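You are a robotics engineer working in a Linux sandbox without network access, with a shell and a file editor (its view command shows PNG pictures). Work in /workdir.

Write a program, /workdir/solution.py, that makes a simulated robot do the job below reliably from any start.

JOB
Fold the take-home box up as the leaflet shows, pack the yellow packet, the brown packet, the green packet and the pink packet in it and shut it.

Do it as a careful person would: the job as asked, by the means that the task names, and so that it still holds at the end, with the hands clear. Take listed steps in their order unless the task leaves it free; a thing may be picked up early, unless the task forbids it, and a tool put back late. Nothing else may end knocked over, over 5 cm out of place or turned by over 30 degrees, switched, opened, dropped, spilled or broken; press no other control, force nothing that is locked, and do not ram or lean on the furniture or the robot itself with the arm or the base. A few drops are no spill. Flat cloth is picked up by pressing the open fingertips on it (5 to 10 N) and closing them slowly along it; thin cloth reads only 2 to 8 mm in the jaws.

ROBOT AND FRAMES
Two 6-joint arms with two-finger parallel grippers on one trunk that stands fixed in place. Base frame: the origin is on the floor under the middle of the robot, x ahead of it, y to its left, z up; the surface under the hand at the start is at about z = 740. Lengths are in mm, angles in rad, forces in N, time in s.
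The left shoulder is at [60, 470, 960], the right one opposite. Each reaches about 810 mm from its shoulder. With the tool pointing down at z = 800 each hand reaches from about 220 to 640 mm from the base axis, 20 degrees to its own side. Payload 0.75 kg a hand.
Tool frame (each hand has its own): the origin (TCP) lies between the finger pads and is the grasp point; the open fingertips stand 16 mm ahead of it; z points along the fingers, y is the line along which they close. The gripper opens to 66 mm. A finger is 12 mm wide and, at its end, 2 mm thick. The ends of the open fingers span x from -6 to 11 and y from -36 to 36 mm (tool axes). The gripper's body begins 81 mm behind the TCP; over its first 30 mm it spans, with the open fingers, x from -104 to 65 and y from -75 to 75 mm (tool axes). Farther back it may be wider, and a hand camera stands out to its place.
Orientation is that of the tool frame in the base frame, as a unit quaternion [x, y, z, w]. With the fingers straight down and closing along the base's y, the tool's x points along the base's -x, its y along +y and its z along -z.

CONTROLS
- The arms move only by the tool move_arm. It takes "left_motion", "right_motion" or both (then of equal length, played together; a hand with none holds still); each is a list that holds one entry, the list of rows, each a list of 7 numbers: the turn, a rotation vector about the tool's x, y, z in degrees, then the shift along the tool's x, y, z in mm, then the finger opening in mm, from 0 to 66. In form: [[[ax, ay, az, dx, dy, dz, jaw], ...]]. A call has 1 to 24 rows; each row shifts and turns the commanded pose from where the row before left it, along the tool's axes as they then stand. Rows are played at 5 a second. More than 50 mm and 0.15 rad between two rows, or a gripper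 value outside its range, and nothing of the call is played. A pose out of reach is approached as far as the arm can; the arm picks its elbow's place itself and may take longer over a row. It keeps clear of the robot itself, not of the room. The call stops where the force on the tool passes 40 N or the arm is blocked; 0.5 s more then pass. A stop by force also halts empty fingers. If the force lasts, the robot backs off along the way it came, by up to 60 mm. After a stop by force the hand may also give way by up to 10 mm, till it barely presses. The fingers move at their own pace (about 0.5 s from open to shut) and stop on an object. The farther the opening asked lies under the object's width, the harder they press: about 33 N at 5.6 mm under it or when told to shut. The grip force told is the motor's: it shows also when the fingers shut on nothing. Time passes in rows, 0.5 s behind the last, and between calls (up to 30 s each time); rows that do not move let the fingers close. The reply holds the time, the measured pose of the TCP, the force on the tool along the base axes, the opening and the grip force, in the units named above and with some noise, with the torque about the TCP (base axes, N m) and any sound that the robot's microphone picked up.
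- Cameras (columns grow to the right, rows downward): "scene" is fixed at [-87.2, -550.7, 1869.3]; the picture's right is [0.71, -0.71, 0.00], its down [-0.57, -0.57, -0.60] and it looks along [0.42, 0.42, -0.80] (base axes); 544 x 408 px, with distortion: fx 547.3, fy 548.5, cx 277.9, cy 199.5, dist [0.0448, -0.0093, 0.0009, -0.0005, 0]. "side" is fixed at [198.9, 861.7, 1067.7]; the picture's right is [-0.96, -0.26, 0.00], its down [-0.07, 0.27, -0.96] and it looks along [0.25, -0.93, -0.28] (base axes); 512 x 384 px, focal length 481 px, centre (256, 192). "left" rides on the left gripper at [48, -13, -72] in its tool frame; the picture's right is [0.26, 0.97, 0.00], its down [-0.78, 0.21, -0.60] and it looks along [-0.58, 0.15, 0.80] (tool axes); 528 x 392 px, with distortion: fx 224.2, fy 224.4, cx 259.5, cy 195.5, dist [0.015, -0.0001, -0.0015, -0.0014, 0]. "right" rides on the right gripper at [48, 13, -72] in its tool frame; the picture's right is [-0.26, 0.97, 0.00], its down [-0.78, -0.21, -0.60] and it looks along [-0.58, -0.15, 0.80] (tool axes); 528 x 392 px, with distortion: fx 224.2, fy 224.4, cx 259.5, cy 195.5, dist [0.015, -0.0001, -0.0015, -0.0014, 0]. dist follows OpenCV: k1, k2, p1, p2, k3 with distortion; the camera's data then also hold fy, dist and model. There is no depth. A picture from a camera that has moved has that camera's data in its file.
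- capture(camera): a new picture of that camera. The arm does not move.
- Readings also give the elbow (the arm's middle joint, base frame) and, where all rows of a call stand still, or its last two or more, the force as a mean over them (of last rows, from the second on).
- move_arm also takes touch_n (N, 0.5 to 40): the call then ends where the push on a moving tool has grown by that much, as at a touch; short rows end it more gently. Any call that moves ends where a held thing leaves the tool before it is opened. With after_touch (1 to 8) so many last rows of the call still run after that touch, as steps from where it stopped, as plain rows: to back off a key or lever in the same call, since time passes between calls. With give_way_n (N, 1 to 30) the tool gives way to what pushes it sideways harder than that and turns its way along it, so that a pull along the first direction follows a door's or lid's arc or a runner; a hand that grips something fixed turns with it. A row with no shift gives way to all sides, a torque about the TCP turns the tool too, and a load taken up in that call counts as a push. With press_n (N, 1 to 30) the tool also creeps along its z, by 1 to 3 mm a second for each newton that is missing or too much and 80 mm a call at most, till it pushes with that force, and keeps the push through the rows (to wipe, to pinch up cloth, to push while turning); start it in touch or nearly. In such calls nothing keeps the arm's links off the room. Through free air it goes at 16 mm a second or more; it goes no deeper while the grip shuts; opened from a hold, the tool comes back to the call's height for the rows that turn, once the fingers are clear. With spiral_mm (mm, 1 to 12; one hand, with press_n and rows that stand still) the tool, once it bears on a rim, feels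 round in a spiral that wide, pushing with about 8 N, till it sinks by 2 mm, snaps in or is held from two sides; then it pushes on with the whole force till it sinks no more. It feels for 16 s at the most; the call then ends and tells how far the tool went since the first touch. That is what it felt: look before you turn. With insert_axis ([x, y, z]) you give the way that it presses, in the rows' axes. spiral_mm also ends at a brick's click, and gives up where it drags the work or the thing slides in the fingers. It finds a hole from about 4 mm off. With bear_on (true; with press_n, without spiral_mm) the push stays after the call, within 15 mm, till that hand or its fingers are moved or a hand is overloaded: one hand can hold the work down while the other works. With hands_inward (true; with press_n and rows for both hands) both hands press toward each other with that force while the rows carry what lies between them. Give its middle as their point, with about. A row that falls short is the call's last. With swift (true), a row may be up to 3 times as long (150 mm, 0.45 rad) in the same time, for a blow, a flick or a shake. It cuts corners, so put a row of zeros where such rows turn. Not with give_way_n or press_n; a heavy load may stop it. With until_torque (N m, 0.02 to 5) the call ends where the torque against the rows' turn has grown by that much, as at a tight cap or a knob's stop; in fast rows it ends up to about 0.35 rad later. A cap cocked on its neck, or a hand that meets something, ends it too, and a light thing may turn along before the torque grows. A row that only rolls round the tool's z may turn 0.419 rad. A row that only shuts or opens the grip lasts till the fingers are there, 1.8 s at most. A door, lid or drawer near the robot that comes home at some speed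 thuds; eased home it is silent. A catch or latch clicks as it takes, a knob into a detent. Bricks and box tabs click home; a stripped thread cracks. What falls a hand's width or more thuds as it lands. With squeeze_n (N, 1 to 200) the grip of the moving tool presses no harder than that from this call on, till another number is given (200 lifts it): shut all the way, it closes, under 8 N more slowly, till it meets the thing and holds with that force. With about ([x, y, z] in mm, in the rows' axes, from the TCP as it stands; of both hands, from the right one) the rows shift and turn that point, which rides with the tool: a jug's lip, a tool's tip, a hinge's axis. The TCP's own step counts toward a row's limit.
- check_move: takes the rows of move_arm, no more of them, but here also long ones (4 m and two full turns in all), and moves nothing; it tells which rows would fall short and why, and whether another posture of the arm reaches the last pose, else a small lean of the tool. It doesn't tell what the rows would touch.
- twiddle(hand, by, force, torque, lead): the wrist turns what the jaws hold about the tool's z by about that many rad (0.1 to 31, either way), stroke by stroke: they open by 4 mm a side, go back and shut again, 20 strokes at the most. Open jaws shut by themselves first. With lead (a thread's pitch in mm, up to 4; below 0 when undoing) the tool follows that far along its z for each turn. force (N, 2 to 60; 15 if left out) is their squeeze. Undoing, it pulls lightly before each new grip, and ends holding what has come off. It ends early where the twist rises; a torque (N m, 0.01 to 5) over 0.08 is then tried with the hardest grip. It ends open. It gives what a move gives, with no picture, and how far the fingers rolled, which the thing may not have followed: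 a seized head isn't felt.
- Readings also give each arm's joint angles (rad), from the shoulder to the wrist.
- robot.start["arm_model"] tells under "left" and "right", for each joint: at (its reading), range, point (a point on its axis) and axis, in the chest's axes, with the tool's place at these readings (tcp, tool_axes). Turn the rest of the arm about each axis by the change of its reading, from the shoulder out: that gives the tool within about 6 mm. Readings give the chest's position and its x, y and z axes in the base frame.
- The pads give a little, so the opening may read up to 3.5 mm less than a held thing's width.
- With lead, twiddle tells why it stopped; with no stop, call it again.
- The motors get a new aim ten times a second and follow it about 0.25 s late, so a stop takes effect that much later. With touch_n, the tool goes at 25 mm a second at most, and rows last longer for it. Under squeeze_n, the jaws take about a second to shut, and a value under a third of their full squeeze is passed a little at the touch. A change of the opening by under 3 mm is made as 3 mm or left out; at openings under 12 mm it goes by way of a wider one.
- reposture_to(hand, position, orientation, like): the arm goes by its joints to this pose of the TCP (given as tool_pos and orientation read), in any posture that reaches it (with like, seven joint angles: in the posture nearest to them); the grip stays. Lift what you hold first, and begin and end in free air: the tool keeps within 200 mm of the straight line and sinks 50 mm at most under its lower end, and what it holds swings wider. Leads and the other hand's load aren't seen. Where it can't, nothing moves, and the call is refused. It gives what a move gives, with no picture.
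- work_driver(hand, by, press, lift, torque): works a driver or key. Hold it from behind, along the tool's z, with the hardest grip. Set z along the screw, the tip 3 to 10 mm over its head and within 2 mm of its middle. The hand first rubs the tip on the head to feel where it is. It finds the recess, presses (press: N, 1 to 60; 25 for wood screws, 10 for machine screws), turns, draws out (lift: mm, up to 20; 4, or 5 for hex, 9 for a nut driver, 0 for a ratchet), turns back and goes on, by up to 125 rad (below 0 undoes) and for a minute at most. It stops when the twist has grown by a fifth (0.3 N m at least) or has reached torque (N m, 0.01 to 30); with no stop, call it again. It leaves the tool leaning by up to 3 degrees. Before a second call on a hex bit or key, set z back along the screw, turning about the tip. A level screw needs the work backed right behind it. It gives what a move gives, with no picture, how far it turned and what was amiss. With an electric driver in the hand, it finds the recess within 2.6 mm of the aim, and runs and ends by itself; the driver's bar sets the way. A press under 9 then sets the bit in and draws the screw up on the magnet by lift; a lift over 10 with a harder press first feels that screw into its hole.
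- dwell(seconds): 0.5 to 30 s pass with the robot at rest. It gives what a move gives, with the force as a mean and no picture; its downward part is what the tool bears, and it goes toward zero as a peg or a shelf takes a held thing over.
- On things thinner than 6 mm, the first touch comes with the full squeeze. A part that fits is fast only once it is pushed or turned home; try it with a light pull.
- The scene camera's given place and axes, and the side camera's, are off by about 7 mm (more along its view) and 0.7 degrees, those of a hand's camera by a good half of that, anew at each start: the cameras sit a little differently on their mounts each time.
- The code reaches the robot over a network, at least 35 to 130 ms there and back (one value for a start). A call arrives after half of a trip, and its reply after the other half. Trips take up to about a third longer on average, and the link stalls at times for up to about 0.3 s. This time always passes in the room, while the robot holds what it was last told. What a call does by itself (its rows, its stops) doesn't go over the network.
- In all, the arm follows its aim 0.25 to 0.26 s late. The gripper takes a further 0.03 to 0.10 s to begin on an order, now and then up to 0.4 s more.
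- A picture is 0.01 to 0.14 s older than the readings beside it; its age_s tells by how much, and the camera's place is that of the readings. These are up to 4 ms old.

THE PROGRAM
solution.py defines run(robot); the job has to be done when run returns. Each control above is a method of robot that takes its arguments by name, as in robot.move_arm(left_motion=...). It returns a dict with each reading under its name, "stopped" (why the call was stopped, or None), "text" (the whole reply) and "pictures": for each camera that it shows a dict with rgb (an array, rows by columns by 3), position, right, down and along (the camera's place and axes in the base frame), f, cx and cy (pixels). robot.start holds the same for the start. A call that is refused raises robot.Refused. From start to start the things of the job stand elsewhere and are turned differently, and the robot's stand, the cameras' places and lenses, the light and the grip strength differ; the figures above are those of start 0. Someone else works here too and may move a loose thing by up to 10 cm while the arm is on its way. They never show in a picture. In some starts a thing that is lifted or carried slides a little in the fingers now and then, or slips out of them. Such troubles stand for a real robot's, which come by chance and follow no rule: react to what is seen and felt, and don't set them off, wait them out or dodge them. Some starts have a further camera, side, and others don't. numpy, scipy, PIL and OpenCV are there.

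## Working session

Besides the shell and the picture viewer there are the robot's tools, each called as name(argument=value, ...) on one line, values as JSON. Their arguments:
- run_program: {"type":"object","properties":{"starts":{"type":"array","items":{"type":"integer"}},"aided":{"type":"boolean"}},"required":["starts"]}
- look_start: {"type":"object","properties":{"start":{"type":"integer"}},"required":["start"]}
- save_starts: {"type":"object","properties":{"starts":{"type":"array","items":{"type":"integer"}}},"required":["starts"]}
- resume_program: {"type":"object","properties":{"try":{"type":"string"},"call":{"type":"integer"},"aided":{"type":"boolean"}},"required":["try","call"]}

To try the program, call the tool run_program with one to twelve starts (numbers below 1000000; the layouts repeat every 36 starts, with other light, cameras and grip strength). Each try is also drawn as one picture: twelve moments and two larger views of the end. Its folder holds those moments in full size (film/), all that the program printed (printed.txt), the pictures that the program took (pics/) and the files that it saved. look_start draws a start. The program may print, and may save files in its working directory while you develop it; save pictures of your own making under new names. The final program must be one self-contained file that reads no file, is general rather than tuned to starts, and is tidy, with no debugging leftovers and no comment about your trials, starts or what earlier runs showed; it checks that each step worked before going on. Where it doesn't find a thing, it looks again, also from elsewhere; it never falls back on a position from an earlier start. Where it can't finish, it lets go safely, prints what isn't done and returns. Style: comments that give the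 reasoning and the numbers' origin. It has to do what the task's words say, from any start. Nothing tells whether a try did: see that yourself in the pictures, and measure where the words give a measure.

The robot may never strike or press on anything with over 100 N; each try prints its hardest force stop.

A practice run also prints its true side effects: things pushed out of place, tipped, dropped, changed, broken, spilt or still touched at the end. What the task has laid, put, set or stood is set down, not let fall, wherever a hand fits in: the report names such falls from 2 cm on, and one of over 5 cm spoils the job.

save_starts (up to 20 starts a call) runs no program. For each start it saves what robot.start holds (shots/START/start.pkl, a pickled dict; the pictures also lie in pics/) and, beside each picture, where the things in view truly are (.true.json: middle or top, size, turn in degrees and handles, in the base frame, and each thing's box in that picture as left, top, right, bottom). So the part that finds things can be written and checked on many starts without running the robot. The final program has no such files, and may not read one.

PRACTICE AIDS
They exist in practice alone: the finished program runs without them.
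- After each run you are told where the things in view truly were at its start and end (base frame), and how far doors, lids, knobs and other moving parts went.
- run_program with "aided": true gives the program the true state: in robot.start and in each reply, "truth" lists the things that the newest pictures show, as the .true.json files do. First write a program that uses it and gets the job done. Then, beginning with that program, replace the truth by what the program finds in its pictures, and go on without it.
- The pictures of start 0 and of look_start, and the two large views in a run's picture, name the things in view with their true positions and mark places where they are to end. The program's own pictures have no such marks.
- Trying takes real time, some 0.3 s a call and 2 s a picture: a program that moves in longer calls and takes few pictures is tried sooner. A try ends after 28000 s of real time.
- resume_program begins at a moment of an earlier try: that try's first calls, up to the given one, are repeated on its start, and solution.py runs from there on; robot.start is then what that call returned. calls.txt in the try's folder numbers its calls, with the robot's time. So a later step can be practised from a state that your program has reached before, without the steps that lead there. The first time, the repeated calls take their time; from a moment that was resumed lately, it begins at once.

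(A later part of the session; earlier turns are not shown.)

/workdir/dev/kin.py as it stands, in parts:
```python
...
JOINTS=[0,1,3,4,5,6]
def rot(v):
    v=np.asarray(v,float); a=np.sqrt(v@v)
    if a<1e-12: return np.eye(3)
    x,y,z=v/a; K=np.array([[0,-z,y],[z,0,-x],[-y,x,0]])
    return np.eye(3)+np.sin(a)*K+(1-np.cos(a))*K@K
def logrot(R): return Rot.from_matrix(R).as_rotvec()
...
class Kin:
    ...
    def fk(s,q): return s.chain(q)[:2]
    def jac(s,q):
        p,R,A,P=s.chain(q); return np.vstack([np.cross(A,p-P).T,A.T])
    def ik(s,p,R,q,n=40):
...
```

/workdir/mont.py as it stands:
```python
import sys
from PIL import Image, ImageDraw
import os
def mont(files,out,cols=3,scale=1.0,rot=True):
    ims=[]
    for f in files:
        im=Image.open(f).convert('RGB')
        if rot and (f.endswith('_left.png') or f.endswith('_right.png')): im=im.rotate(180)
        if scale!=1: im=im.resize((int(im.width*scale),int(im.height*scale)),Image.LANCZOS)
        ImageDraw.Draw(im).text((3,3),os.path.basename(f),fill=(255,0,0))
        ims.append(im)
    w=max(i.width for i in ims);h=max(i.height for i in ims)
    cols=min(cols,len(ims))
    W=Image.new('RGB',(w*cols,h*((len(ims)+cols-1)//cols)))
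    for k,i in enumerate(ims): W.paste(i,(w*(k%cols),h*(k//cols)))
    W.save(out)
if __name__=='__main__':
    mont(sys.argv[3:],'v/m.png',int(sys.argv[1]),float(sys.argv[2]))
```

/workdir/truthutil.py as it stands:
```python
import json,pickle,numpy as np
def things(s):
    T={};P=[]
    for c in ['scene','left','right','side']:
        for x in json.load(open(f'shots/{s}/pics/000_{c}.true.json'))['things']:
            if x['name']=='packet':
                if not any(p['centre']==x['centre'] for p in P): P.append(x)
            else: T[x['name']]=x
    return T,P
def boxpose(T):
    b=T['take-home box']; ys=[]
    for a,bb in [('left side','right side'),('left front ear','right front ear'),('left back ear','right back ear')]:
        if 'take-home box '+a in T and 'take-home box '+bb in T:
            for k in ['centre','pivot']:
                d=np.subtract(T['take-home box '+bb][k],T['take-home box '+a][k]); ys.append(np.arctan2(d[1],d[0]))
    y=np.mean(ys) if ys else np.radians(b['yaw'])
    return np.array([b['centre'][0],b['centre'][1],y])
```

```bash
cd /workdir; python3 - <<'E'
import sys; sys.path.insert(0,'dev')
from kin import *
from scipy.optimize import least_squares
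import pickle
np.set_printoptions(suppress=True,linewidth=200,precision=3)
for s in [3,18,20]:
    D=pickle.load(open(f'runs/004_start{s}/log.pkl','rb'))
    for h in ['left','right']:
        K=Kin(D['start']['arm_model'][h],np.array([0,0,960.]))
        L=[e for e in D['log'] if e['h']==h]
        Q=np.array([e['r'][h+'_joint angles'] for e in L])[:,JOINTS]; DQ=np.diff(Q,axis=0,prepend=Q[:1])
        p0=np.array(D['start'][h+'_tool_pos'])
        def err(x):
            E=[]
            for e,q in zip(L,Q):
                p,R=K.fk(e['qc']); p=rot(x[3:6]/1000)@(p-p0)+p0+x[:3]; R=rot(x[3:6]/1000)@R
                E.append(K.ik(p,R,e['qc'])[0]-q)
            return np.array(E)*1000
        def res(x): return ((err(x)-np.sign(DQ)*x[6:])*(abs(DQ)>.03)).ravel()
        x=least_squares(res,np.zeros(12),loss='soft_l1',diff_step=None,x_scale=1,jac='2-point').x
        E=err(x)
        print(s,h,x.round(1),D['start'][h+'_orientation'],D['start'][h+'_tool_pos'])
        if s==3:
          for e,q,dq,ee in list(zip(L,Q,DQ,E))[:18]:
            J=K.jac(q); J[:3]/=1000
            print((dq*1000).round(),ee.round(1),(J[:3].T@e['r'][h+'_force']).round(2)[:3],(J[3:].T@e['r'][h+'_ft_torque']).round(2)[3:])
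E
```

```text
3 left [ 0.   0.   0.   0.   0.   0.   1.5 14.4  7.3 -1.1  1.2  1.6] [0.001, 1.0, 0.005, -0.003] [340.6, 97.0, 1022.0]
[0. 0. 0. 0. 0. 0.] [-3.9 11.9  9.5 -5.4 -8.  -0.5] [ 0.1  -0.8  -0.79] [0.04 0.14 0.05]
[  -42.    84.  -259.   445.   -35. -1398.] [-3.7 12.4 -7.3 -1.6  2.9  0.8] [0.47 0.3  1.28] [-0.06 -0.1  -0.02]
[-9.  0. -5.  2.  3.  0.] [-3.5 10.5 -8.1  3.6  0.4 -2.7] [0.41 0.39 1.5 ] [-0.01 -0.13 -0.01]
[-3.  0. -2.  2.  7.  0.] [-1.   9.3 -0.2 -8.9  8.4 12.9] [ 0.75 -0.5  -0.32] [-0.07 -0.12 -0.06]
[ -28.   61. -167. -313.  393. -373.] [-2.  14.5 -7.9 -4.1  1.5  0.2] [-0.29  1.19  2.06] [ 0.   -0.14 -0.  ]
[ 274.    0.   21. -162. -267.  640.] [ 2.8  4.9 -3.3  4.  -4.8 -1.6] [-0.23  0.05  0.02] [0.04 0.21 0.01]
[  9.   0. -14.   4.   0. -15.] [ 1.7 -1.3 -9.1  2.  -3.5 -1.3] [0.13 0.78 1.12] [-0.01  0.02 -0.01]
[-16.   0.   0.   3.   0.   3.] [ 1.6  4.  -0.6 -4.2 -3.6 10.9] [0.35 0.04 0.39] [-0.04  0.01 -0.03]
[ -73. -257.  363.   94.  155.  157.] [  0.7 -16.8   8.8   1.6  -1.1   9.7] [ 0.29  0.21 -1.27] [-0.08 -0.14 -0.03]
[ 199.  101. -163. -282. -310.  985.] [ 1.7 15.4 -7.3  0.8 -8.   1.2] [-0.4   0.21  1.51] [0.01 0.11 0.01]
[ -2.   2.  -1.  -6. -13.   1.] [-0.  14.1 -3.  -5.  -8.3  2.6] [-0.14 -0.44  0.45] [0.04 0.12 0.02]
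[  0.   2.   0. -19.   6.  16.] [-1.9 14.3  2.8  6.   2.  -1.1] [-0.2  -0.44 -0.27] [ 0.03 -0.11  0.02]
[ -361.   112.  -101.   608.   110. -2103.] [-1.8 10.8 -4.6 -1.  -0.3 -3.8] [0.32 0.63 1.64] [-0.02 -0.1  -0.04]
[ -93. -203.  340.  -14. -198. 1571.] [  0.6 -18.5   5.2 -16.4  -5.2  23. ] [-0.07 -0.12 -1.42] [-0.03  0.14 -0.03]
[-12.   0.  10. -18.  -7.  22.] [-1.7 -7.9  3.4 -6.1  1.8  6.4] [0.11 0.44 0.01] [ 0.   -0.05 -0.02]
[14. -2.  0. 11.  4.  2.] [  4.2  -6.   -1.7 -10.6  -5.3  11.7] [-0.21  0.71  0.4 ] [0.07 0.15 0.07]
[ 340.   -1.   95. -449.  -58.  384.] [  1.2  -1.6  -0.2  13.8   2.6 -12.2] [ 0.22 -0.31 -0.9 ] [0.01 0.14 0.01]
[-244.   85. -379.  276.  339. -108.] [ -4.8  18.8 -10.3  -3.9   1.8   2.6] [0.16 0.63 1.98] [-0.06 -0.11 -0.04]
3 right [ 0.   0.   0.   0.   0.   0.   1.7 12.3  6.7  9.6  4.8  2.5] [-0.001, 1.0, -0.002, -0.004] [456.1, -302.2, 988.4]
[0. 0. 0. 0. 0. 0.] [ -1.3 -12.    6.5  -1.8   1.9  -5.2] [-0.01  0.15 -1.24] [-0.06 -0.14 -0.01]
[ 670.  705. -356.  -68. -633. -843.] [  0.5  11.2 -16.5  19.3   1.7 -16.7] [-0.03 -0.06  1.11] [-0.04  0.11 -0.03]
[ 171.  110. -155.  185.  -18.  965.] [-1.1 10.7 -9.5 17.9 -4.3 -8.4] [0.09 0.22 1.24] [-0.04  0.15 -0.03]
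[ 21.   0.  -2.  -6.  -2. -15.] [ 2.1 -2.1 -3.1 15.8 -2.6 -8.6] [-0.3  -0.14  0.42] [0.04 0.08 0.03]
[  2.   0. -10.   6.   0.  14.] [ -1.7  -0.9  -1.1  23.9 -10.1 -10.2] [0.11 0.53 1.28] [-0.02  0.06 -0.  ]
[  94.  -14.   91. -484. -200. -478.] [  1.9 -34.6   5.1  19.6  -8.5 -10.6] [ 0.25  0.36 -1.35] [ 0.    0.17 -0.  ]
[-208.  -17. -194.  335.  619. -608.] [ -5.9  -5.1   0.6  13.4  -2.3 -11.1] [-0.1   1.31  1.74] [-0.05 -0.15  0.01]
[-7.  0.  0. -7.  0. -2.] [ -5.3 -20.3   6.9   6.7 -11.2  -4.8] [0.17 0.34 0.17] [ 0.02  0.09 -0.04]
[  9.   0. -16.  11.   0. -15.] [ -3.1  -9.9  -7.6  14.5   0.8 -11. ] [0.11 0.85 1.26] [-0.03 -0.07 -0.  ]
[  24.  -61.  213.  -23. -192.  525.] [  1.2 -33.2  12.   10.2  -5.3  -1.2] [-0.21 -0.35 -1.99] [0.03 0.13 0.02]
[ 151.  410. -822.   33.  519.  -23.] [-2.1  0.8  5.9 17.6 -5.6 -5.7] [0.02 1.29 2.49] [-0.06 -0.12  0.04]
[ 3.  2. -5.  2.  0.  4.] [ -1.2  -5.3  10.2  18.5 -14.5  -1.5] [-0.08  0.28  1.44] [-0.01  0.07 -0.02]
[ -5.   1.  -5.   4.   5. -16.] [ -5.7 -12.7  16.9  16.9 -13.3  -4. ] [0.61 1.07 1.98] [ 0.03 -0.15 -0.03]
[ -94. -558.  914.   40. -499. -729.] [ -9.5 -31.5   7.1  21.4  -6.7 -17.8] [ 0.42 -0.   -1.41] [-0.02  0.15  0.01]
[ -23.  276. -482.  -46.  319. 1883.] [-5.1  6.1 -3.6 13.3  1.6 -0.6] [-0.    1.06  2.06] [-0.02 -0.1  -0.03]
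[-30.  26.   2.  -7.   4.   5.] [ -4.6  17.3 -14.   11.6   7.9  -6.1] [0.25 0.18 0.63] [-0.01 -0.12 -0.02]
[ 5.  0.  2.  2. -2.  5.] [ -1.5 -12.4   2.7  12.9  -3.8  -4.8] [-0.25  0.15 -0.36] [-0.02 -0.03 -0.04]
[   6.  -87.  632. -702. -962.  416.] [ -0.3 -12.9  15.4   8.4 -16.   -1.6] [ 0.44 -0.7  -1.46] [0.06 0.17 0.05]
18 left [ 0.   0.   0.   0.   0.   0.   2.1 13.4  1.2 -1.1  3.8  2.2] [0.001, 1.0, 0.005, -0.003] [349.5, 59.5, 1035.1]
18 right [0.  0.  0.  0.  0.  0.  2.5 9.7 8.1 8.8 3.7 3.3] [0.0, 1.0, -0.003, -0.005] [378.5, -281.7, 1057.9]
20 left [ 0.   0.   0.   0.   0.   0.   2.8 14.6  6.4  4.   2.6  4.4] [0.0, 1.0, 0.006, -0.003] [346.9, 72.3, 1032.3]
20 right [0.  0.  0.  0.  0.  0.  1.6 5.9 6.4 6.2 5.5 2.4] [-0.001, 1.0, -0.002, -0.004] [333.3, -335.4, 969.6]
```

```bash
cd /workdir; python3 - <<'E'
import sys; sys.path.insert(0,'dev')
from kin import *
from scipy.optimize import least_squares
import pickle
np.set_printoptions(suppress=True,linewidth=200,precision=3)
for s in [3,18,20]:
    D=pickle.load(open(f'runs/004_start{s}/log.pkl','rb'))
    for h in ['left','right']:
        K=Kin(D['start']['arm_model'][h],np.array([0,0,960.]))
        L=[e for e in D['log'] if e['h']==h]
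        Q=np.array([e['r'][h+'_joint angles'] for e in L])[:,JOINTS]; DQ=np.diff(Q,axis=0,prepend=Q[:1])
        p0=np.array(D['start'][h+'_tool_pos'])
        Ji=[np.linalg.inv(K.jac(e['qc'])) for e in L]; PC=[K.fk(e['qc'])[0] for e in L]
        def err(x):
            return np.array([e['qc']-q+ji@np.r_[np.cross(x[3:6]/1000,p-p0)+x[:3],x[3:6]/1000] for e,q,ji,p in zip(L,Q,Ji,PC)])*1000
        def res(x): return ((err(x)-np.sign(DQ)*x[6:])*(abs(DQ)>.03)).ravel()
        o=least_squares(res,np.zeros(12),loss='soft_l1');x=o.x
        E=err(x)
        print(s,h,x.round(1),D['start'][h+'_orientation'],np.sqrt((o.fun.reshape(-1,6)**2).sum(0)/(abs(DQ)>.03).sum(0)).round(1))
        if s==3:
          for e,q,dq,ee in list(zip(L,Q,DQ,E))[:18]:
            J=K.jac(q); J[:3]/=1000
            print((dq*1000).round(),ee.round(1),(J[:3].T@e['r'][h+'_force']).round(2)[:3],(J[3:].T@e['r'][h+'_ft_torque']).round(2)[3:],q[1:3])
E
```

```text
3 left [ 0.4  0.1 -0.1 -2.  -1.5 -1.1  1.4 14.5  7.6 -0.3  1.4  3.7] [0.001, 1.0, 0.005, -0.003] [2.7 3.4 3.2 9.1 4.5 7.3]
[0. 0. 0. 0. 0. 0.] [ -5.3  13.3   8.7  -4.9 -11.2  -3.1] [ 0.1  -0.8  -0.79] [0.04 0.14 0.05] [0.295 2.004]
[  -42.    84.  -259.   445.   -35. -1398.] [-4.7 13.4 -8.1  1.2  1.1 -3.8] [0.47 0.3  1.28] [-0.06 -0.1  -0.02] [0.379 1.745]
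[-9.  0. -5.  2.  3.  0.] [-4.5 11.5 -8.9  6.5 -1.4 -7.4] [0.41 0.39 1.5 ] [-0.01 -0.13 -0.01] [0.379 1.74 ]
[-3.  0. -2.  2.  7.  0.] [-2.1 10.3 -1.  -6.2  6.6  8.3] [ 0.75 -0.5  -0.32] [-0.07 -0.12 -0.06] [0.379 1.738]
[ -28.   61. -167. -313.  393. -373.] [-2.9 15.3 -8.7 -3.4 -0.8 -2.1] [-0.29  1.19  2.06] [ 0.   -0.14 -0.  ] [0.44  1.571]
[ 274.    0.   21. -162. -267.  640.] [ 1.8  5.  -2.9  4.2 -7.9 -3.5] [-0.23  0.05  0.02] [0.04 0.21 0.01] [0.44  1.592]
[  9.   0. -14.   4.   0. -15.] [ 0.8 -1.3 -8.5  2.3 -6.6 -3.2] [0.13 0.78 1.12] [-0.01  0.02 -0.01] [0.44  1.578]
[-16.   0.   0.   3.   0.   3.] [ 0.6  4.1 -0.2 -3.9 -6.7  8.9] [0.35 0.04 0.39] [-0.04  0.01 -0.03] [0.44  1.578]
[ -73. -257.  363.   94.  155.  157.] [ -0.7 -16.2   9.3   1.8  -4.7   7.2] [ 0.29  0.21 -1.27] [-0.08 -0.14 -0.03] [0.183 1.941]
[ 199.  101. -163. -282. -310.  985.] [  0.6  15.3  -6.1   0.  -11.8   0.3] [-0.4   0.21  1.51] [0.01 0.11 0.01] [0.284 1.778]
[ -2.   2.  -1.  -6. -13.   1.] [ -1.1  14.   -1.9  -5.8 -12.1   1.7] [-0.14 -0.44  0.45] [0.04 0.12 0.02] [0.286 1.777]
[  0.   2.   0. -19.   6.  16.] [-3.  14.2  3.9  5.1 -1.8 -1.9] [-0.2  -0.44 -0.27] [ 0.03 -0.11  0.02] [0.288 1.777]
[ -361.   112.  -101.   608.   110. -2103.] [-2.8 11.7 -5.4  1.2 -2.2 -7.8] [0.32 0.63 1.64] [-0.02 -0.1  -0.04] [0.4   1.676]
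[ -93. -203.  340.  -14. -198. 1571.] [ -0.8 -16.9   4.6 -12.   -7.8  16.7] [-0.07 -0.12 -1.42] [-0.03  0.14 -0.03] [0.197 2.016]
[-12.   0.  10. -18.  -7.  22.] [-3.1 -6.3  2.6 -1.8 -0.8  0.2] [0.11 0.44 0.01] [ 0.   -0.05 -0.02] [0.197 2.026]
[14. -2.  0. 11.  4.  2.] [ 2.8 -4.4 -2.4 -6.2 -7.9  5.4] [-0.21  0.71  0.4 ] [0.07 0.15 0.07] [0.195 2.026]
[ 340.   -1.   95. -449.  -58.  384.] [ -0.5  -0.5   0.1  14.   -1.5 -14.7] [ 0.22 -0.31 -0.9 ] [0.01 0.14 0.01] [0.194 2.121]
[-244.   85. -379.  276.  339. -108.] [ -5.9  19.5 -10.5  -2.3  -1.   -0.6] [0.16 0.63 1.98] [-0.06 -0.11 -0.04] [0.279 1.742]
3 right [  0.9   0.9   0.6 -15.5  -5.4   0.8   1.7  20.1   4.1  -0.2   2.7   5.7] [-0.001, 1.0, -0.002, -0.004] [2.1 6.1 8.7 4.6 4.  3.6]
[0. 0. 0. 0. 0. 0.] [ 14.   -9.9  -0.2 -18.3   5.3  11.9] [-0.01  0.15 -1.24] [-0.06 -0.14 -0.01] [-0.241  1.97 ]
[ 670.  705. -356.  -68. -633. -843.] [  2.2  21.  -21.7   0.6   6.6  -6.6] [-0.03 -0.06  1.11] [-0.04  0.11 -0.03] [0.464 1.614]
[ 171.  110. -155.  185.  -18.  965.] [ -0.4  22.4 -14.1   1.1  -0.8   0.1] [0.09 0.22 1.24] [-0.04  0.15 -0.03] [0.574 1.459]
[ 21.   0.  -2.  -6.  -2. -15.] [ 2.9  9.8 -7.6 -0.5  0.9 -0.4] [-0.3  -0.14  0.42] [0.04 0.08 0.03] [0.574 1.457]
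[  2.   0. -10.   6.   0.  14.] [-0.9 11.  -5.7  7.4 -6.6 -2. ] [0.11 0.53 1.28] [-0.02  0.06 -0.  ] [0.574 1.447]
[  94.  -14.   91. -484. -200. -478.] [  2.3 -22.1   1.3   5.3  -3.2  -4.8] [ 0.25  0.36 -1.35] [ 0.    0.17 -0.  ] [0.56  1.538]
[-208.  -17. -194.  335.  619. -608.] [-3.5  6.4 -5.4 -0.6  2.5 -5.2] [-0.1   1.31  1.74] [-0.05 -0.15  0.01] [0.543 1.344]
[-7.  0.  0. -7.  0. -2.] [-2.6 -8.8  0.7 -7.4 -6.4  1.2] [0.17 0.34 0.17] [ 0.02  0.09 -0.04] [0.543 1.344]
[  9.   0. -16.  11.   0. -15.] [ -0.5   1.8 -13.8   0.5   5.6  -5.3] [0.11 0.85 1.26] [-0.03 -0.07 -0.  ] [0.543 1.328]
[  24.  -61.  213.  -23. -192.  525.] [  3.2 -22.    7.   -4.8  -0.7   6.2] [-0.21 -0.35 -1.99] [0.03 0.13 0.02] [0.482 1.541]
[ 151.  410. -822.   33.  519.  -23.] [-0.7 16.4 -3.9  6.6  0.9 -4.6] [0.02 1.29 2.49] [-0.06 -0.12  0.04] [0.892 0.719]
[ 3.  2. -5.  2.  0.  4.] [ 0.2 10.3  0.4  7.6 -8.  -0.4] [-0.08  0.28  1.44] [-0.01  0.07 -0.02] [0.894 0.714]
[ -5.   1.  -5.   4.   5. -16.] [-4.2  3.   6.9  5.9 -6.7 -2.9] [0.61 1.07 1.98] [ 0.03 -0.15 -0.03] [0.895 0.709]
[ -94. -558.  914.   40. -499. -729.] [ -6.4 -19.6   2.1   6.8  -2.8  -9.9] [ 0.42 -0.   -1.41] [-0.02  0.15  0.01] [0.337 1.623]
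[ -23.  276. -482.  -46.  319. 1883.] [ -2.5  18.9 -10.6   0.6   6.6   3.5] [-0.    1.06  2.06] [-0.02 -0.1  -0.03] [0.613 1.141]
[-30.  26.   2.  -7.   4.   5.] [ -2.3  29.7 -21.   -1.4  13.1  -2. ] [0.25 0.18 0.63] [-0.01 -0.12 -0.02] [0.639 1.143]
[ 5.  0.  2.  2. -2.  5.] [ 1.   0.1 -4.3 -0.   1.3 -0.5] [-0.25  0.15 -0.36] [-0.02 -0.03 -0.04] [0.639 1.145]
[   6.  -87.  632. -702. -962.  416.] [-1.2 -3.  11.9 -9.3 -8.   6.4] [ 0.44 -0.7  -1.46] [0.06 0.17 0.05] [0.552 1.777]
18 left [-0.  -0.5 -1.1 -1.   1.6  1.4  2.  14.   2.1  0.3  5.6  2.4] [0.001, 1.0, 0.005, -0.003] [4.8 3.1 7.7 6.3 6.4 8.2]
18 right [ -0.1   0.4  -1.  -12.5  -3.3  -0.1   1.7  14.1   7.5   0.7   3.4   6.4] [0.0, 1.0, -0.003, -0.005] [ 2.2 10.4  8.7  6.5  6.6  8.4]
20 left [ 0.5  1.  -0.3 -3.5  3.4  0.2  3.  14.3  7.4  1.9  1.9  1.6] [0.0, 1.0, 0.006, -0.003] [ 3.3  4.8  5.7 11.2  4.9 11.8]
20 right [  1.3   0.1  -2.2 -16.4   0.5  -0.5   1.5  18.6   8.5   0.2   6.1   3.5] [-0.001, 1.0, -0.002, -0.004] [1.4 6.8 8.4 3.1 6.9 4.5]
```

```bash
cd /workdir; python3 - <<'E'
import sys; sys.path.insert(0,'dev')
from kin import *
from scipy.optimize import least_squares
import pickle
np.set_printoptions(suppress=True,linewidth=200,precision=3)
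def pose(r,h): return np.array(r[h+'_tool_pos'],float), Rot.from_quat(r[h+'_orientation']).as_matrix()
for s in [3,18,20]:
    D=pickle.load(open(f'runs/004_start{s}/log.pkl','rb'))
    for h in ['left','right']:
      K=Kin(D['start']['arm_model'][h],np.array([0,0,960.]))
      for H in ['H1','H2','H3','H4']:
        mine=pose(D['start'],h); cmd=mine; meas=mine; qm=K.q0; qcmd=K.q0
        E=[];DQ=[]
        for e in D['log']:
            q=np.array(e['r'][h+'_joint angles'])[JOINTS]
            if e['h']==h:
                new=K.fk(e['qc']); dR=mine[1].T@new[1]; dp=mine[1].T@(new[0]-mine[0]); mine=new
                if H=='H1': cmd=(cmd[0]+cmd[1]@dp,cmd[1]@dR)
                if H=='H2': cmd=(cmd[0]+meas[1]@dp,meas[1]@dR@meas[1].T@cmd[1])
                if H=='H4': cmd=(cmd[0]+meas[1]@dp,cmd[1]@dR)
                if H=='H3': qcmd=K.ik(meas[0]+meas[1]@dp,meas[1]@dR,q)[0]+qcmd-qm; cmd=K.fk(qcmd)
                qcmd=K.ik(*cmd,q)[0]
                E.append((qcmd-q)*1000);DQ.append(q-qm)
            meas=pose(e['r'],h); qm=q
        E=np.array(E);DQ=np.array(DQ)
        print(s,h,H,' '.join('%5.1f±%4.1f/%5.1f±%4.1f'%(E[DQ[:,j]>.03,j].mean(),E[DQ[:,j]>.03,j].std(),E[DQ[:,j]<-.03,j].mean(),E[DQ[:,j]<-.03,j].std()) for j in range(6)))
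E
```

```text
3 left H1   2.8± 1.6/ -0.4± 3.6  13.2± 2.8/-12.5±10.6   5.9± 3.5/ -7.7± 2.5  -2.4± 2.6/ -2.1± 8.3   2.8± 3.6/ -1.9± 4.4   8.9±13.8/ -0.3± 4.7
3 left H2   8.8± 5.4/  3.4± 7.8   8.6± 9.0/-15.1±11.8  -0.6± 9.9/ -1.0±16.8 -13.9±22.9/ 13.8±86.0  -4.2±29.1/  5.9±17.4  -0.9±94.1/ 13.0±16.5
3 left H3  -1.9± 2.5/ -5.5± 2.0  13.5± 2.9/-11.8±10.8  -8.9± 9.8/-24.0±12.0   5.2±11.1/ 13.1±21.4  11.5± 9.3/  4.7± 9.7   9.3±18.8/ -1.7±11.3
3 left H4   4.6± 3.5/ -0.7± 3.1  10.6± 2.4/-16.8±12.5   5.2± 3.6/ -4.5± 7.2  -3.1± 3.2/ -6.7±16.0   4.7± 4.3/ -0.2± 5.4  13.7±25.8/  0.4± 3.5
3 right H1  -0.1± 2.5/ -3.4± 2.8   6.0± 6.5/-26.8± 9.3   8.2± 3.5/  0.1±14.6  14.8± 4.6/ 14.7± 4.2  -3.0± 5.5/ -6.6± 4.4  -2.6± 3.5/ -9.5± 5.9
3 right H2   3.2± 9.3/  4.9±12.8   3.9±16.6/-30.8±19.4  10.6±22.8/  1.0±37.8 -22.0±48.2/ -8.7±40.3  -4.6±27.5/ -9.3±25.0  54.0±48.3/ -2.3±22.1
3 right H3  -0.0± 2.1/ -2.6± 1.2  13.9± 9.7/-24.4±13.4   7.8±16.7/-10.5±22.6  11.0±12.9/ 17.9± 9.1   0.6±10.9/ -6.7± 9.3  -1.9±10.4/ -9.5±10.4
3 right H4  -2.8± 1.9/ -5.6± 2.4   9.3± 7.0/-26.2±10.4   2.2± 8.5/-10.6±17.7  15.5± 4.9/ 18.1± 4.0   3.5± 7.9/ -2.0± 7.3  -8.1± 5.8/-12.2± 6.1
18 left H1  -0.4± 3.7/ -1.7± 4.7  11.3± 2.8/-12.0±11.3   1.1±10.7/ -2.6± 5.7   0.3± 4.3/  1.3± 6.7   3.0± 7.8/ -6.2± 4.1  -2.4± 8.1/ -3.6± 7.5
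18 left H2   3.9± 5.7/  1.0± 6.2   7.5± 9.3/-11.5±10.8   4.3± 7.2/ 10.2±16.0  -8.2±21.6/ -1.5±47.9 -12.7±27.1/ -2.9±10.9   0.9±52.7/  3.0±12.8
18 left H3  -2.5± 3.7/ -2.9± 2.3  10.0± 4.2/-13.0±11.7  -7.0±14.0/ -8.4± 5.1   4.7±10.7/  5.9±19.0   9.1±12.0/ -0.2± 7.1  -5.4±16.4/ -8.2±11.7
18 left H4   0.8± 3.9/ -2.6± 3.2   9.6± 3.4/-13.9±11.5  10.0± 8.3/  5.9±10.7   0.5± 4.5/ -0.2± 6.8  -3.8± 9.9/-13.2± 8.5  -1.2± 7.8/ -4.0± 6.2
18 right H1   1.3± 2.0/ -2.1± 2.8   7.7± 5.5/-22.3±14.2   5.1± 4.8/-12.9±10.7  11.1± 2.8/ 17.0±11.3   2.0± 8.1/ -5.0± 5.2  -4.7±12.7/ -7.9± 7.3
18 right H2  -0.3± 5.4/ -1.1± 3.4  -9.8±19.5/-32.6±22.8  18.7±25.1/ 17.7±41.5  20.6±17.3/  5.6±39.1 -24.7±32.1/-16.0±23.7  25.4±18.9/-12.9±19.5
18 right H3  -0.2± 1.9/ -2.4± 3.9  -3.8± 6.3/-33.5±15.9  -0.6± 8.0/-16.4± 7.5  42.1± 9.1/ 39.7±12.7  -0.6± 8.8/ -2.1± 5.3 -18.8± 9.6/-25.8±12.5
18 right H4   4.1± 1.5/  1.6± 2.2   0.3±10.5/-28.0±15.7   9.6±12.1/ -1.1±22.0  10.5± 2.5/ 17.8±13.1  -3.5±13.8/ -4.0± 8.2  -1.3±15.6/ -4.6± 7.5
20 left H1   5.7± 2.1/  0.2± 4.6  15.0± 4.1/-11.8±10.5   2.9± 4.9/-10.2± 5.7 -14.4±25.8/-17.3±13.9   5.0± 4.6/ -0.7± 4.7  13.0± 9.8/ 10.0±24.7
20 left H2  15.9± 3.7/  7.4± 6.4  10.2±15.7/-10.4±10.5 -11.0±18.2/-10.0±28.9 -48.8±47.5/-54.6±44.1   1.2±36.7/ 25.0±25.5  54.4±37.5/ 36.1±47.9
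20 left H3   1.0± 3.8/ -5.0± 3.2  10.5± 5.0/-16.0±10.5  -8.3±10.8/-20.3±10.9 -19.9±17.7/-21.7±16.5  20.2±11.7/ 13.7±10.8  24.4± 5.8/ 22.9±23.5
20 left H4   6.2± 5.0/ -0.7± 5.3  12.8± 5.9/-14.4±11.3  -3.2± 8.1/-14.9± 9.2 -18.3±33.3/-20.9±23.8  12.3± 5.6/  6.3± 8.1  13.9±18.7/ 12.8±31.8
20 right H1   1.9± 1.7/ -1.3± 1.5   0.7± 8.1/-31.3±11.3   9.8± 3.6/ -0.2±14.4   9.8± 3.4/ 10.1± 4.1  -2.1± 9.6/ -9.0± 4.3  -0.4± 5.7/ -5.2± 5.4
20 right H2   5.3± 8.9/  5.7±12.4  -8.5±22.4/-37.5±21.1  21.5±24.1/ 20.3±47.0  -4.0±40.5/-10.3±49.7 -19.0±32.4/-20.7±19.0  55.5±40.9/ -3.0±23.1
20 right H3   6.4± 2.3/  3.2± 2.2 -11.3±15.5/-49.4±23.2  40.7±28.9/ 15.1±30.3  24.4± 7.6/ 26.9± 7.6 -18.6±19.0/-27.9±14.6  -8.1±11.5/-16.7± 9.3
20 right H4   3.8± 2.1/  0.7± 1.1  -1.3±14.7/-33.5±14.5  11.8±13.7/  4.1±30.3   9.8± 3.4/  7.8± 3.8  -5.8±18.6/ -9.5± 7.6   2.7± 4.1/ -3.0± 5.2
```

```bash
cd /workdir; python3 - <<'E'
import sys; sys.path.insert(0,'dev')
from kin import *
import pickle
np.set_printoptions(suppress=True,linewidth=200,precision=3)
D=pickle.load(open(f'runs/004_start3/log.pkl','rb'))
for i,e in enumerate(D['log']):
    if i<5 or 31<i<37: r=e['r'];print(i,e['h'],r['clock'],r['right_tool_pos'],r['right_joint angles'],r['right_force'],r['right_mean force'] if 'right_mean force' in r else '',e['qc'] if e['h']=='right' else '')
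def pose(r,h): return np.array(r[h+'_tool_pos'],float), Rot.from_quat(r[h+'_orientation']).as_matrix()
for h in ['left','right']:
  K=Kin(D['start']['arm_model'][h],np.array([0,0,960.]))
  for e in [e for e in D['log'] if e['h']==h][:22]:
    p,R=K.fk(e['qc']); pm,Rm=pose(e['r'],h)
    print(h,(p-pm).round(1),(1000*logrot(R@Rm.T)).round(0),e['r'][h+'_mean force'],e['r'][h+'_ft_torque'])
E
```

```text
0 right 2.0 [332.4, -398.3, 1018.4] [0.255, -0.241, 0.0, 1.97, 0.002, 1.417, 0.258] [4.4, 1.1, 0.4] [3.05, 1.12, 0.5] [ 0.254 -0.253  1.977  0.     1.419  0.253]
1 left 4.3 [331.9, -398.5, 1018.3] [0.255, -0.241, 0.0, 1.972, 0.002, 1.417, 0.258] [4.0, 1.0, -0.1] [3.39, 1.45, 0.1] 
2 left 7.2 [331.6, -398.8, 1018.2] [0.255, -0.243, 0.0, 1.972, 0.002, 1.417, 0.258] [3.6, 1.4, 0.4] [2.97, 1.15, -0.07] 
3 left 8.4 [331.4, -398.9, 1018.2] [0.255, -0.243, 0.0, 1.974, 0.003, 1.419, 0.258] [2.9, -0.3, -0.2] [2.69, 0.79, -0.28] 
4 left 9.5 [331.3, -398.9, 1018.2] [0.255, -0.243, 0.0, 1.974, 0.003, 1.419, 0.258] [2.9, 1.1, 0.7] [2.95, 1.12, -0.25] 
32 left 59.0 [329.7, -399.6, 1020.3] [0.253, -0.253, 0.0, 1.976, 0.003, 1.421, 0.257] [1.3, -0.1, 0.1] [1.0, 0.33, -0.48] 
33 left 62.1 [329.6, -399.6, 1020.4] [0.253, -0.253, 0.0, 1.976, 0.003, 1.421, 0.257] [0.0, -0.2, -0.2] [0.38, 0.56, -0.19] 
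34 right 65.9 [371.5, -72.2, 864.5] [0.925, 0.464, 0.0, 1.614, -0.066, 0.784, -0.585] [-2.5, -3.3, 0.9] [-2.32, -3.31, 0.7] [ 0.926  0.475  1.598 -0.047  0.786 -0.602]
35 right 68.5 [296.8, 25.4, 857.8] [1.096, 0.574, 0.0, 1.459, 0.119, 0.766, 0.38] [-2.0, -3.8, 0.4] [-2.0, -4.15, 0.82] [1.095 0.585 1.449 0.137 0.762 0.372]
36 right 69.7 [286.6, 31.1, 858.8] [1.117, 0.574, 0.0, 1.457, 0.113, 0.764, 0.365] [-0.3, -2.0, 0.6] [-1.04, -2.04, 0.16] [1.119 0.572 1.454 0.129 0.761 0.356]
left [-0.7  4.4 -6.8] [14.  6. -3.] [0.05, -0.72, 1.63] [0.1, 0.09, 0.06]
left [ 1.8  0.5 -4.1] [7. 5. 1.] [-3.31, 2.71, -0.11] [0.01, -0.12, 0.03]
left [ 2.2 -0.7 -2.4] [-1.  3.  2.] [-3.36, 2.85, 0.12] [-0.07, -0.11, 0.03]
left [-0.5  2.2 -4.8] [13. 11.  5.] [0.0, -0.11, 0.63] [-0.03, -0.14, -0.01]
left [ 2.2  0.4 -4.5] [ 8.  2. -2.] [-3.61, 3.01, -0.49] [-0.1, -0.1, 0.0]
left [-1.3 -1.9 -1.7] [-3.  1. -4.] [-0.31, 0.18, 0.27] [0.16, 0.14, 0.02]
left [ 0.3 -4.1  3.7] [-13.  -5.  -4.] [-1.25, 2.72, -0.87] [0.02, 0.0, -0.01]
left [-0.  -0.6 -2.3] [-1.  0.  5.] [-0.88, 0.76, 0.18] [0.03, -0.02, -0.02]
left [-1.5  1.2  3.6] [-9. -4. 12.] [2.39, -3.26, -1.51] [-0.07, -0.14, -0.03]
left [-0.7 -3.5 -4.4] [-0.  4. -4.] [-1.47, 3.88, 0.43] [0.1, 0.04, 0.03]
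left [ 0.7 -1.9 -5.1] [ 2. -1. -4.] [-1.52, 2.38, 0.66] [0.1, 0.07, 0.04]
left [-0.7  2.2 -7.9] [14. 12.  4.] [-0.03, 0.82, 0.79] [-0.11, 0.0, -0.02]
left [ 1.2  0.4 -4.6] [ 6.  4. -0.] [-3.11, 2.98, -0.16] [-0.06, -0.09, -0.01]
left [1.3 1.  6.4] [ -8. -14.  11.] [3.65, -3.17, -0.9] [0.09, 0.1, -0.05]
left [-0.   1.8  2.1] [ 0. -4.  3.] [1.92, -1.94, -0.73] [-0.06, -0.03, -0.03]
left [ 1.  -1.7  3.7] [ -5. -13.   1.] [-0.34, 0.59, -1.43] [0.05, 0.16, 0.03]
left [-1.8 -0.   0.2] [-1.  5. -4.] [1.06, -2.2, 0.01] [0.12, 0.07, 0.02]
left [ 3.   0.4 -5.5] [9. 5. 4.] [-2.99, 2.77, -0.27] [-0.03, -0.12, -0.01]
left [ 2.8  1.1 -5.5] [9. 2. 0.] [-3.12, 2.76, -0.6] [-0.11, -0.06, 0.04]
left [ 0.9 -0.8  3.1] [-4. -5. -6.] [-1.14, 1.41, -1.34] [-0.04, 0.01, 0.0]
left [-0.5  0.7  5.9] [-12. -15.  -7.] [3.17, -3.38, -0.99] [0.07, 0.11, 0.01]
left [-0.8 -1.6 -3.2] [ 8.  8. -3.] [-2.18, 4.28, 0.31] [-0.08, -0.09, -0.04]
right [-2.4 -1.7  1.6] [ 0. -6.  4.] [3.05, 1.12, 0.5] [-0.02, -0.15, 0.01]
right [ 0.   5.  -0.9] [10.  8.  6.] [-2.32, -3.31, 0.7] [-0.11, 0.04, 0.02]
right [-0.6  3.8 -1.3] [11. 10. -1.] [-2.0, -4.15, 0.82] [-0.15, 0.04, 0.03]
right [-1.7  3.   3.2] [13.  5.  4.] [-1.04, -2.04, 0.16] [-0.05, 0.07, -0.01]
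right [-1.2  3.9  2.9] [22.  8. -3.] [-1.42, -3.27, 0.1] [-0.06, 0.01, 0.0]
right [-2.2  3.7 18.2] [39. -1.  4.] [2.32, 5.7, -1.42] [-0.16, 0.03, -0.05]
right [1.4 0.2 2.9] [13.  5.  0.] [-2.1, -2.91, -0.83] [0.1, -0.13, -0.01]
right [1.6 0.3 8.5] [22. -8. -1.] [-0.35, -0.36, -0.73] [-0.06, 0.08, 0.04]
right [0.3 2.9 7.5] [22.  2.  5.] [-1.27, -2.01, -1.35] [0.04, -0.06, 0.0]
right [-1.4  1.2 12.9] [29. -6. -2.] [3.19, 4.68, -0.99] [-0.1, 0.09, -0.02]
right [-2.3  0.6 -2.1] [ 6. 16.  2.] [-2.56, -6.96, -0.02] [0.09, -0.1, -0.04]
right [-1.9  1.7 -0.3] [14. 14. -3.] [-3.01, -7.13, -0.47] [-0.07, 0.02, 0.02]
right [ 0.1 -0.1  2.3] [14. 12. -2.] [-2.76, -5.96, -1.11] [0.15, -0.03, 0.03]
right [ 0.6  0.1 13. ] [35. -1.  1.] [2.21, 4.79, -0.38] [-0.14, 0.05, -0.01]
right [ 0.   0.7 -2. ] [ 4. 13. -8.] [-3.26, -5.02, -0.93] [0.08, -0.06, 0.03]
right [ 0.9  0.3 -5.4] [-5. 16. -1.] [-0.76, -0.88, 0.74] [0.1, -0.07, 0.02]
right [-1.4  1.7  5. ] [18.  7.  0.] [1.15, 2.03, 0.24] [0.02, -0.02, 0.04]
right [-3.2  0.1  2.4] [13.  6.  3.] [1.33, 2.82, -0.74] [-0.13, 0.05, -0.11]
right [-1.6 -0.9 -3.3] [ 0. 10. -1.] [-3.86, -5.72, -0.71] [0.12, -0.14, -0.02]
right [-2.5 -2.5 -5.8] [-3.  9.  1.] [-1.3, -1.78, 0.58] [0.06, -0.12, 0.0]
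right [-1.7  1.5  8.7] [22. -0.  2.] [-1.21, -2.05, -0.87] [-0.06, -0.02, 0.01]
right [-0.2  0.8 12.5] [28. -3.  8.] [2.61, 5.2, -0.15] [-0.1, 0.09, -0.01]
```

```bash
cd /workdir
python3 - <<'E'
import sys; sys.path.insert(0,'dev')
import pickle,numpy as np,cv2
from truthutil import *
def proj(c,P):
    d=P-c['position']; z=d@c['along']; x=d@c['right']/z; y=d@c['down']/z
    k1,k2,p1,p2,k3=c['dist']; r=x*x+y*y; g=1+k1*r+k2*r*r
    x,y=x*g+2*p1*x*y+p2*(r+2*x*x),y*g+p1*(r+2*y*y)+2*p2*x*y
    return np.stack([c['cx']+c['f']*x,c['cy']+c.get('fy',c['f'])*y],-1),z
half=[(0,-176),(35,-176),(37,-179),(64,-179),(66,-176),(86,-176),(88,-136),(91,-130),(93,-137.3),(122,-137.3),(133,-117),(133,-83),(135,-83),(135,83),(133,83),(133,113),(122,132.2),(93,132.2),(87,134),(100,143),(111,155),(120,172),(120,272),(87,286),(87,293),(83,293),(70,328),(0,328)]
O=np.array(half+[(-u,v) for u,v in half[::-1]],float)
ims=[]
for s,ids in [(20,[2,7,11,18,22,27]),(3,[3,20,30])]:
  T,P=things(s); x0,y0,y=boxpose(T)
  pics=[e['pic'] for e in pickle.load(open(f'runs/004_start{s}/log.pkl','rb'))['log'] if 'pic' in e]
  for i in ids:
    c=pics[i]; im=c['rgb'].copy()
    Pw=np.stack([x0+O[:,0]*np.cos(y)-O[:,1]*np.sin(y),y0+O[:,0]*np.sin(y)+O[:,1]*np.cos(y),O[:,0]*0+743],-1)
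    m,z=proj(c,Pw)
    for k in range(len(m)-1):
        if z[k]>40 and z[k+1]>40: cv2.line(im,tuple(m[k].round().astype(int)),tuple(m[k+1].round().astype(int)),(255,0,0))
    ims.append(im[::-1,::-1])
cv2.imwrite('v/m.png',np.vstack([np.hstack(ims[i:i+3]) for i in (0,3,6)])[...,::-1])
E
```

```text
(no output)
```

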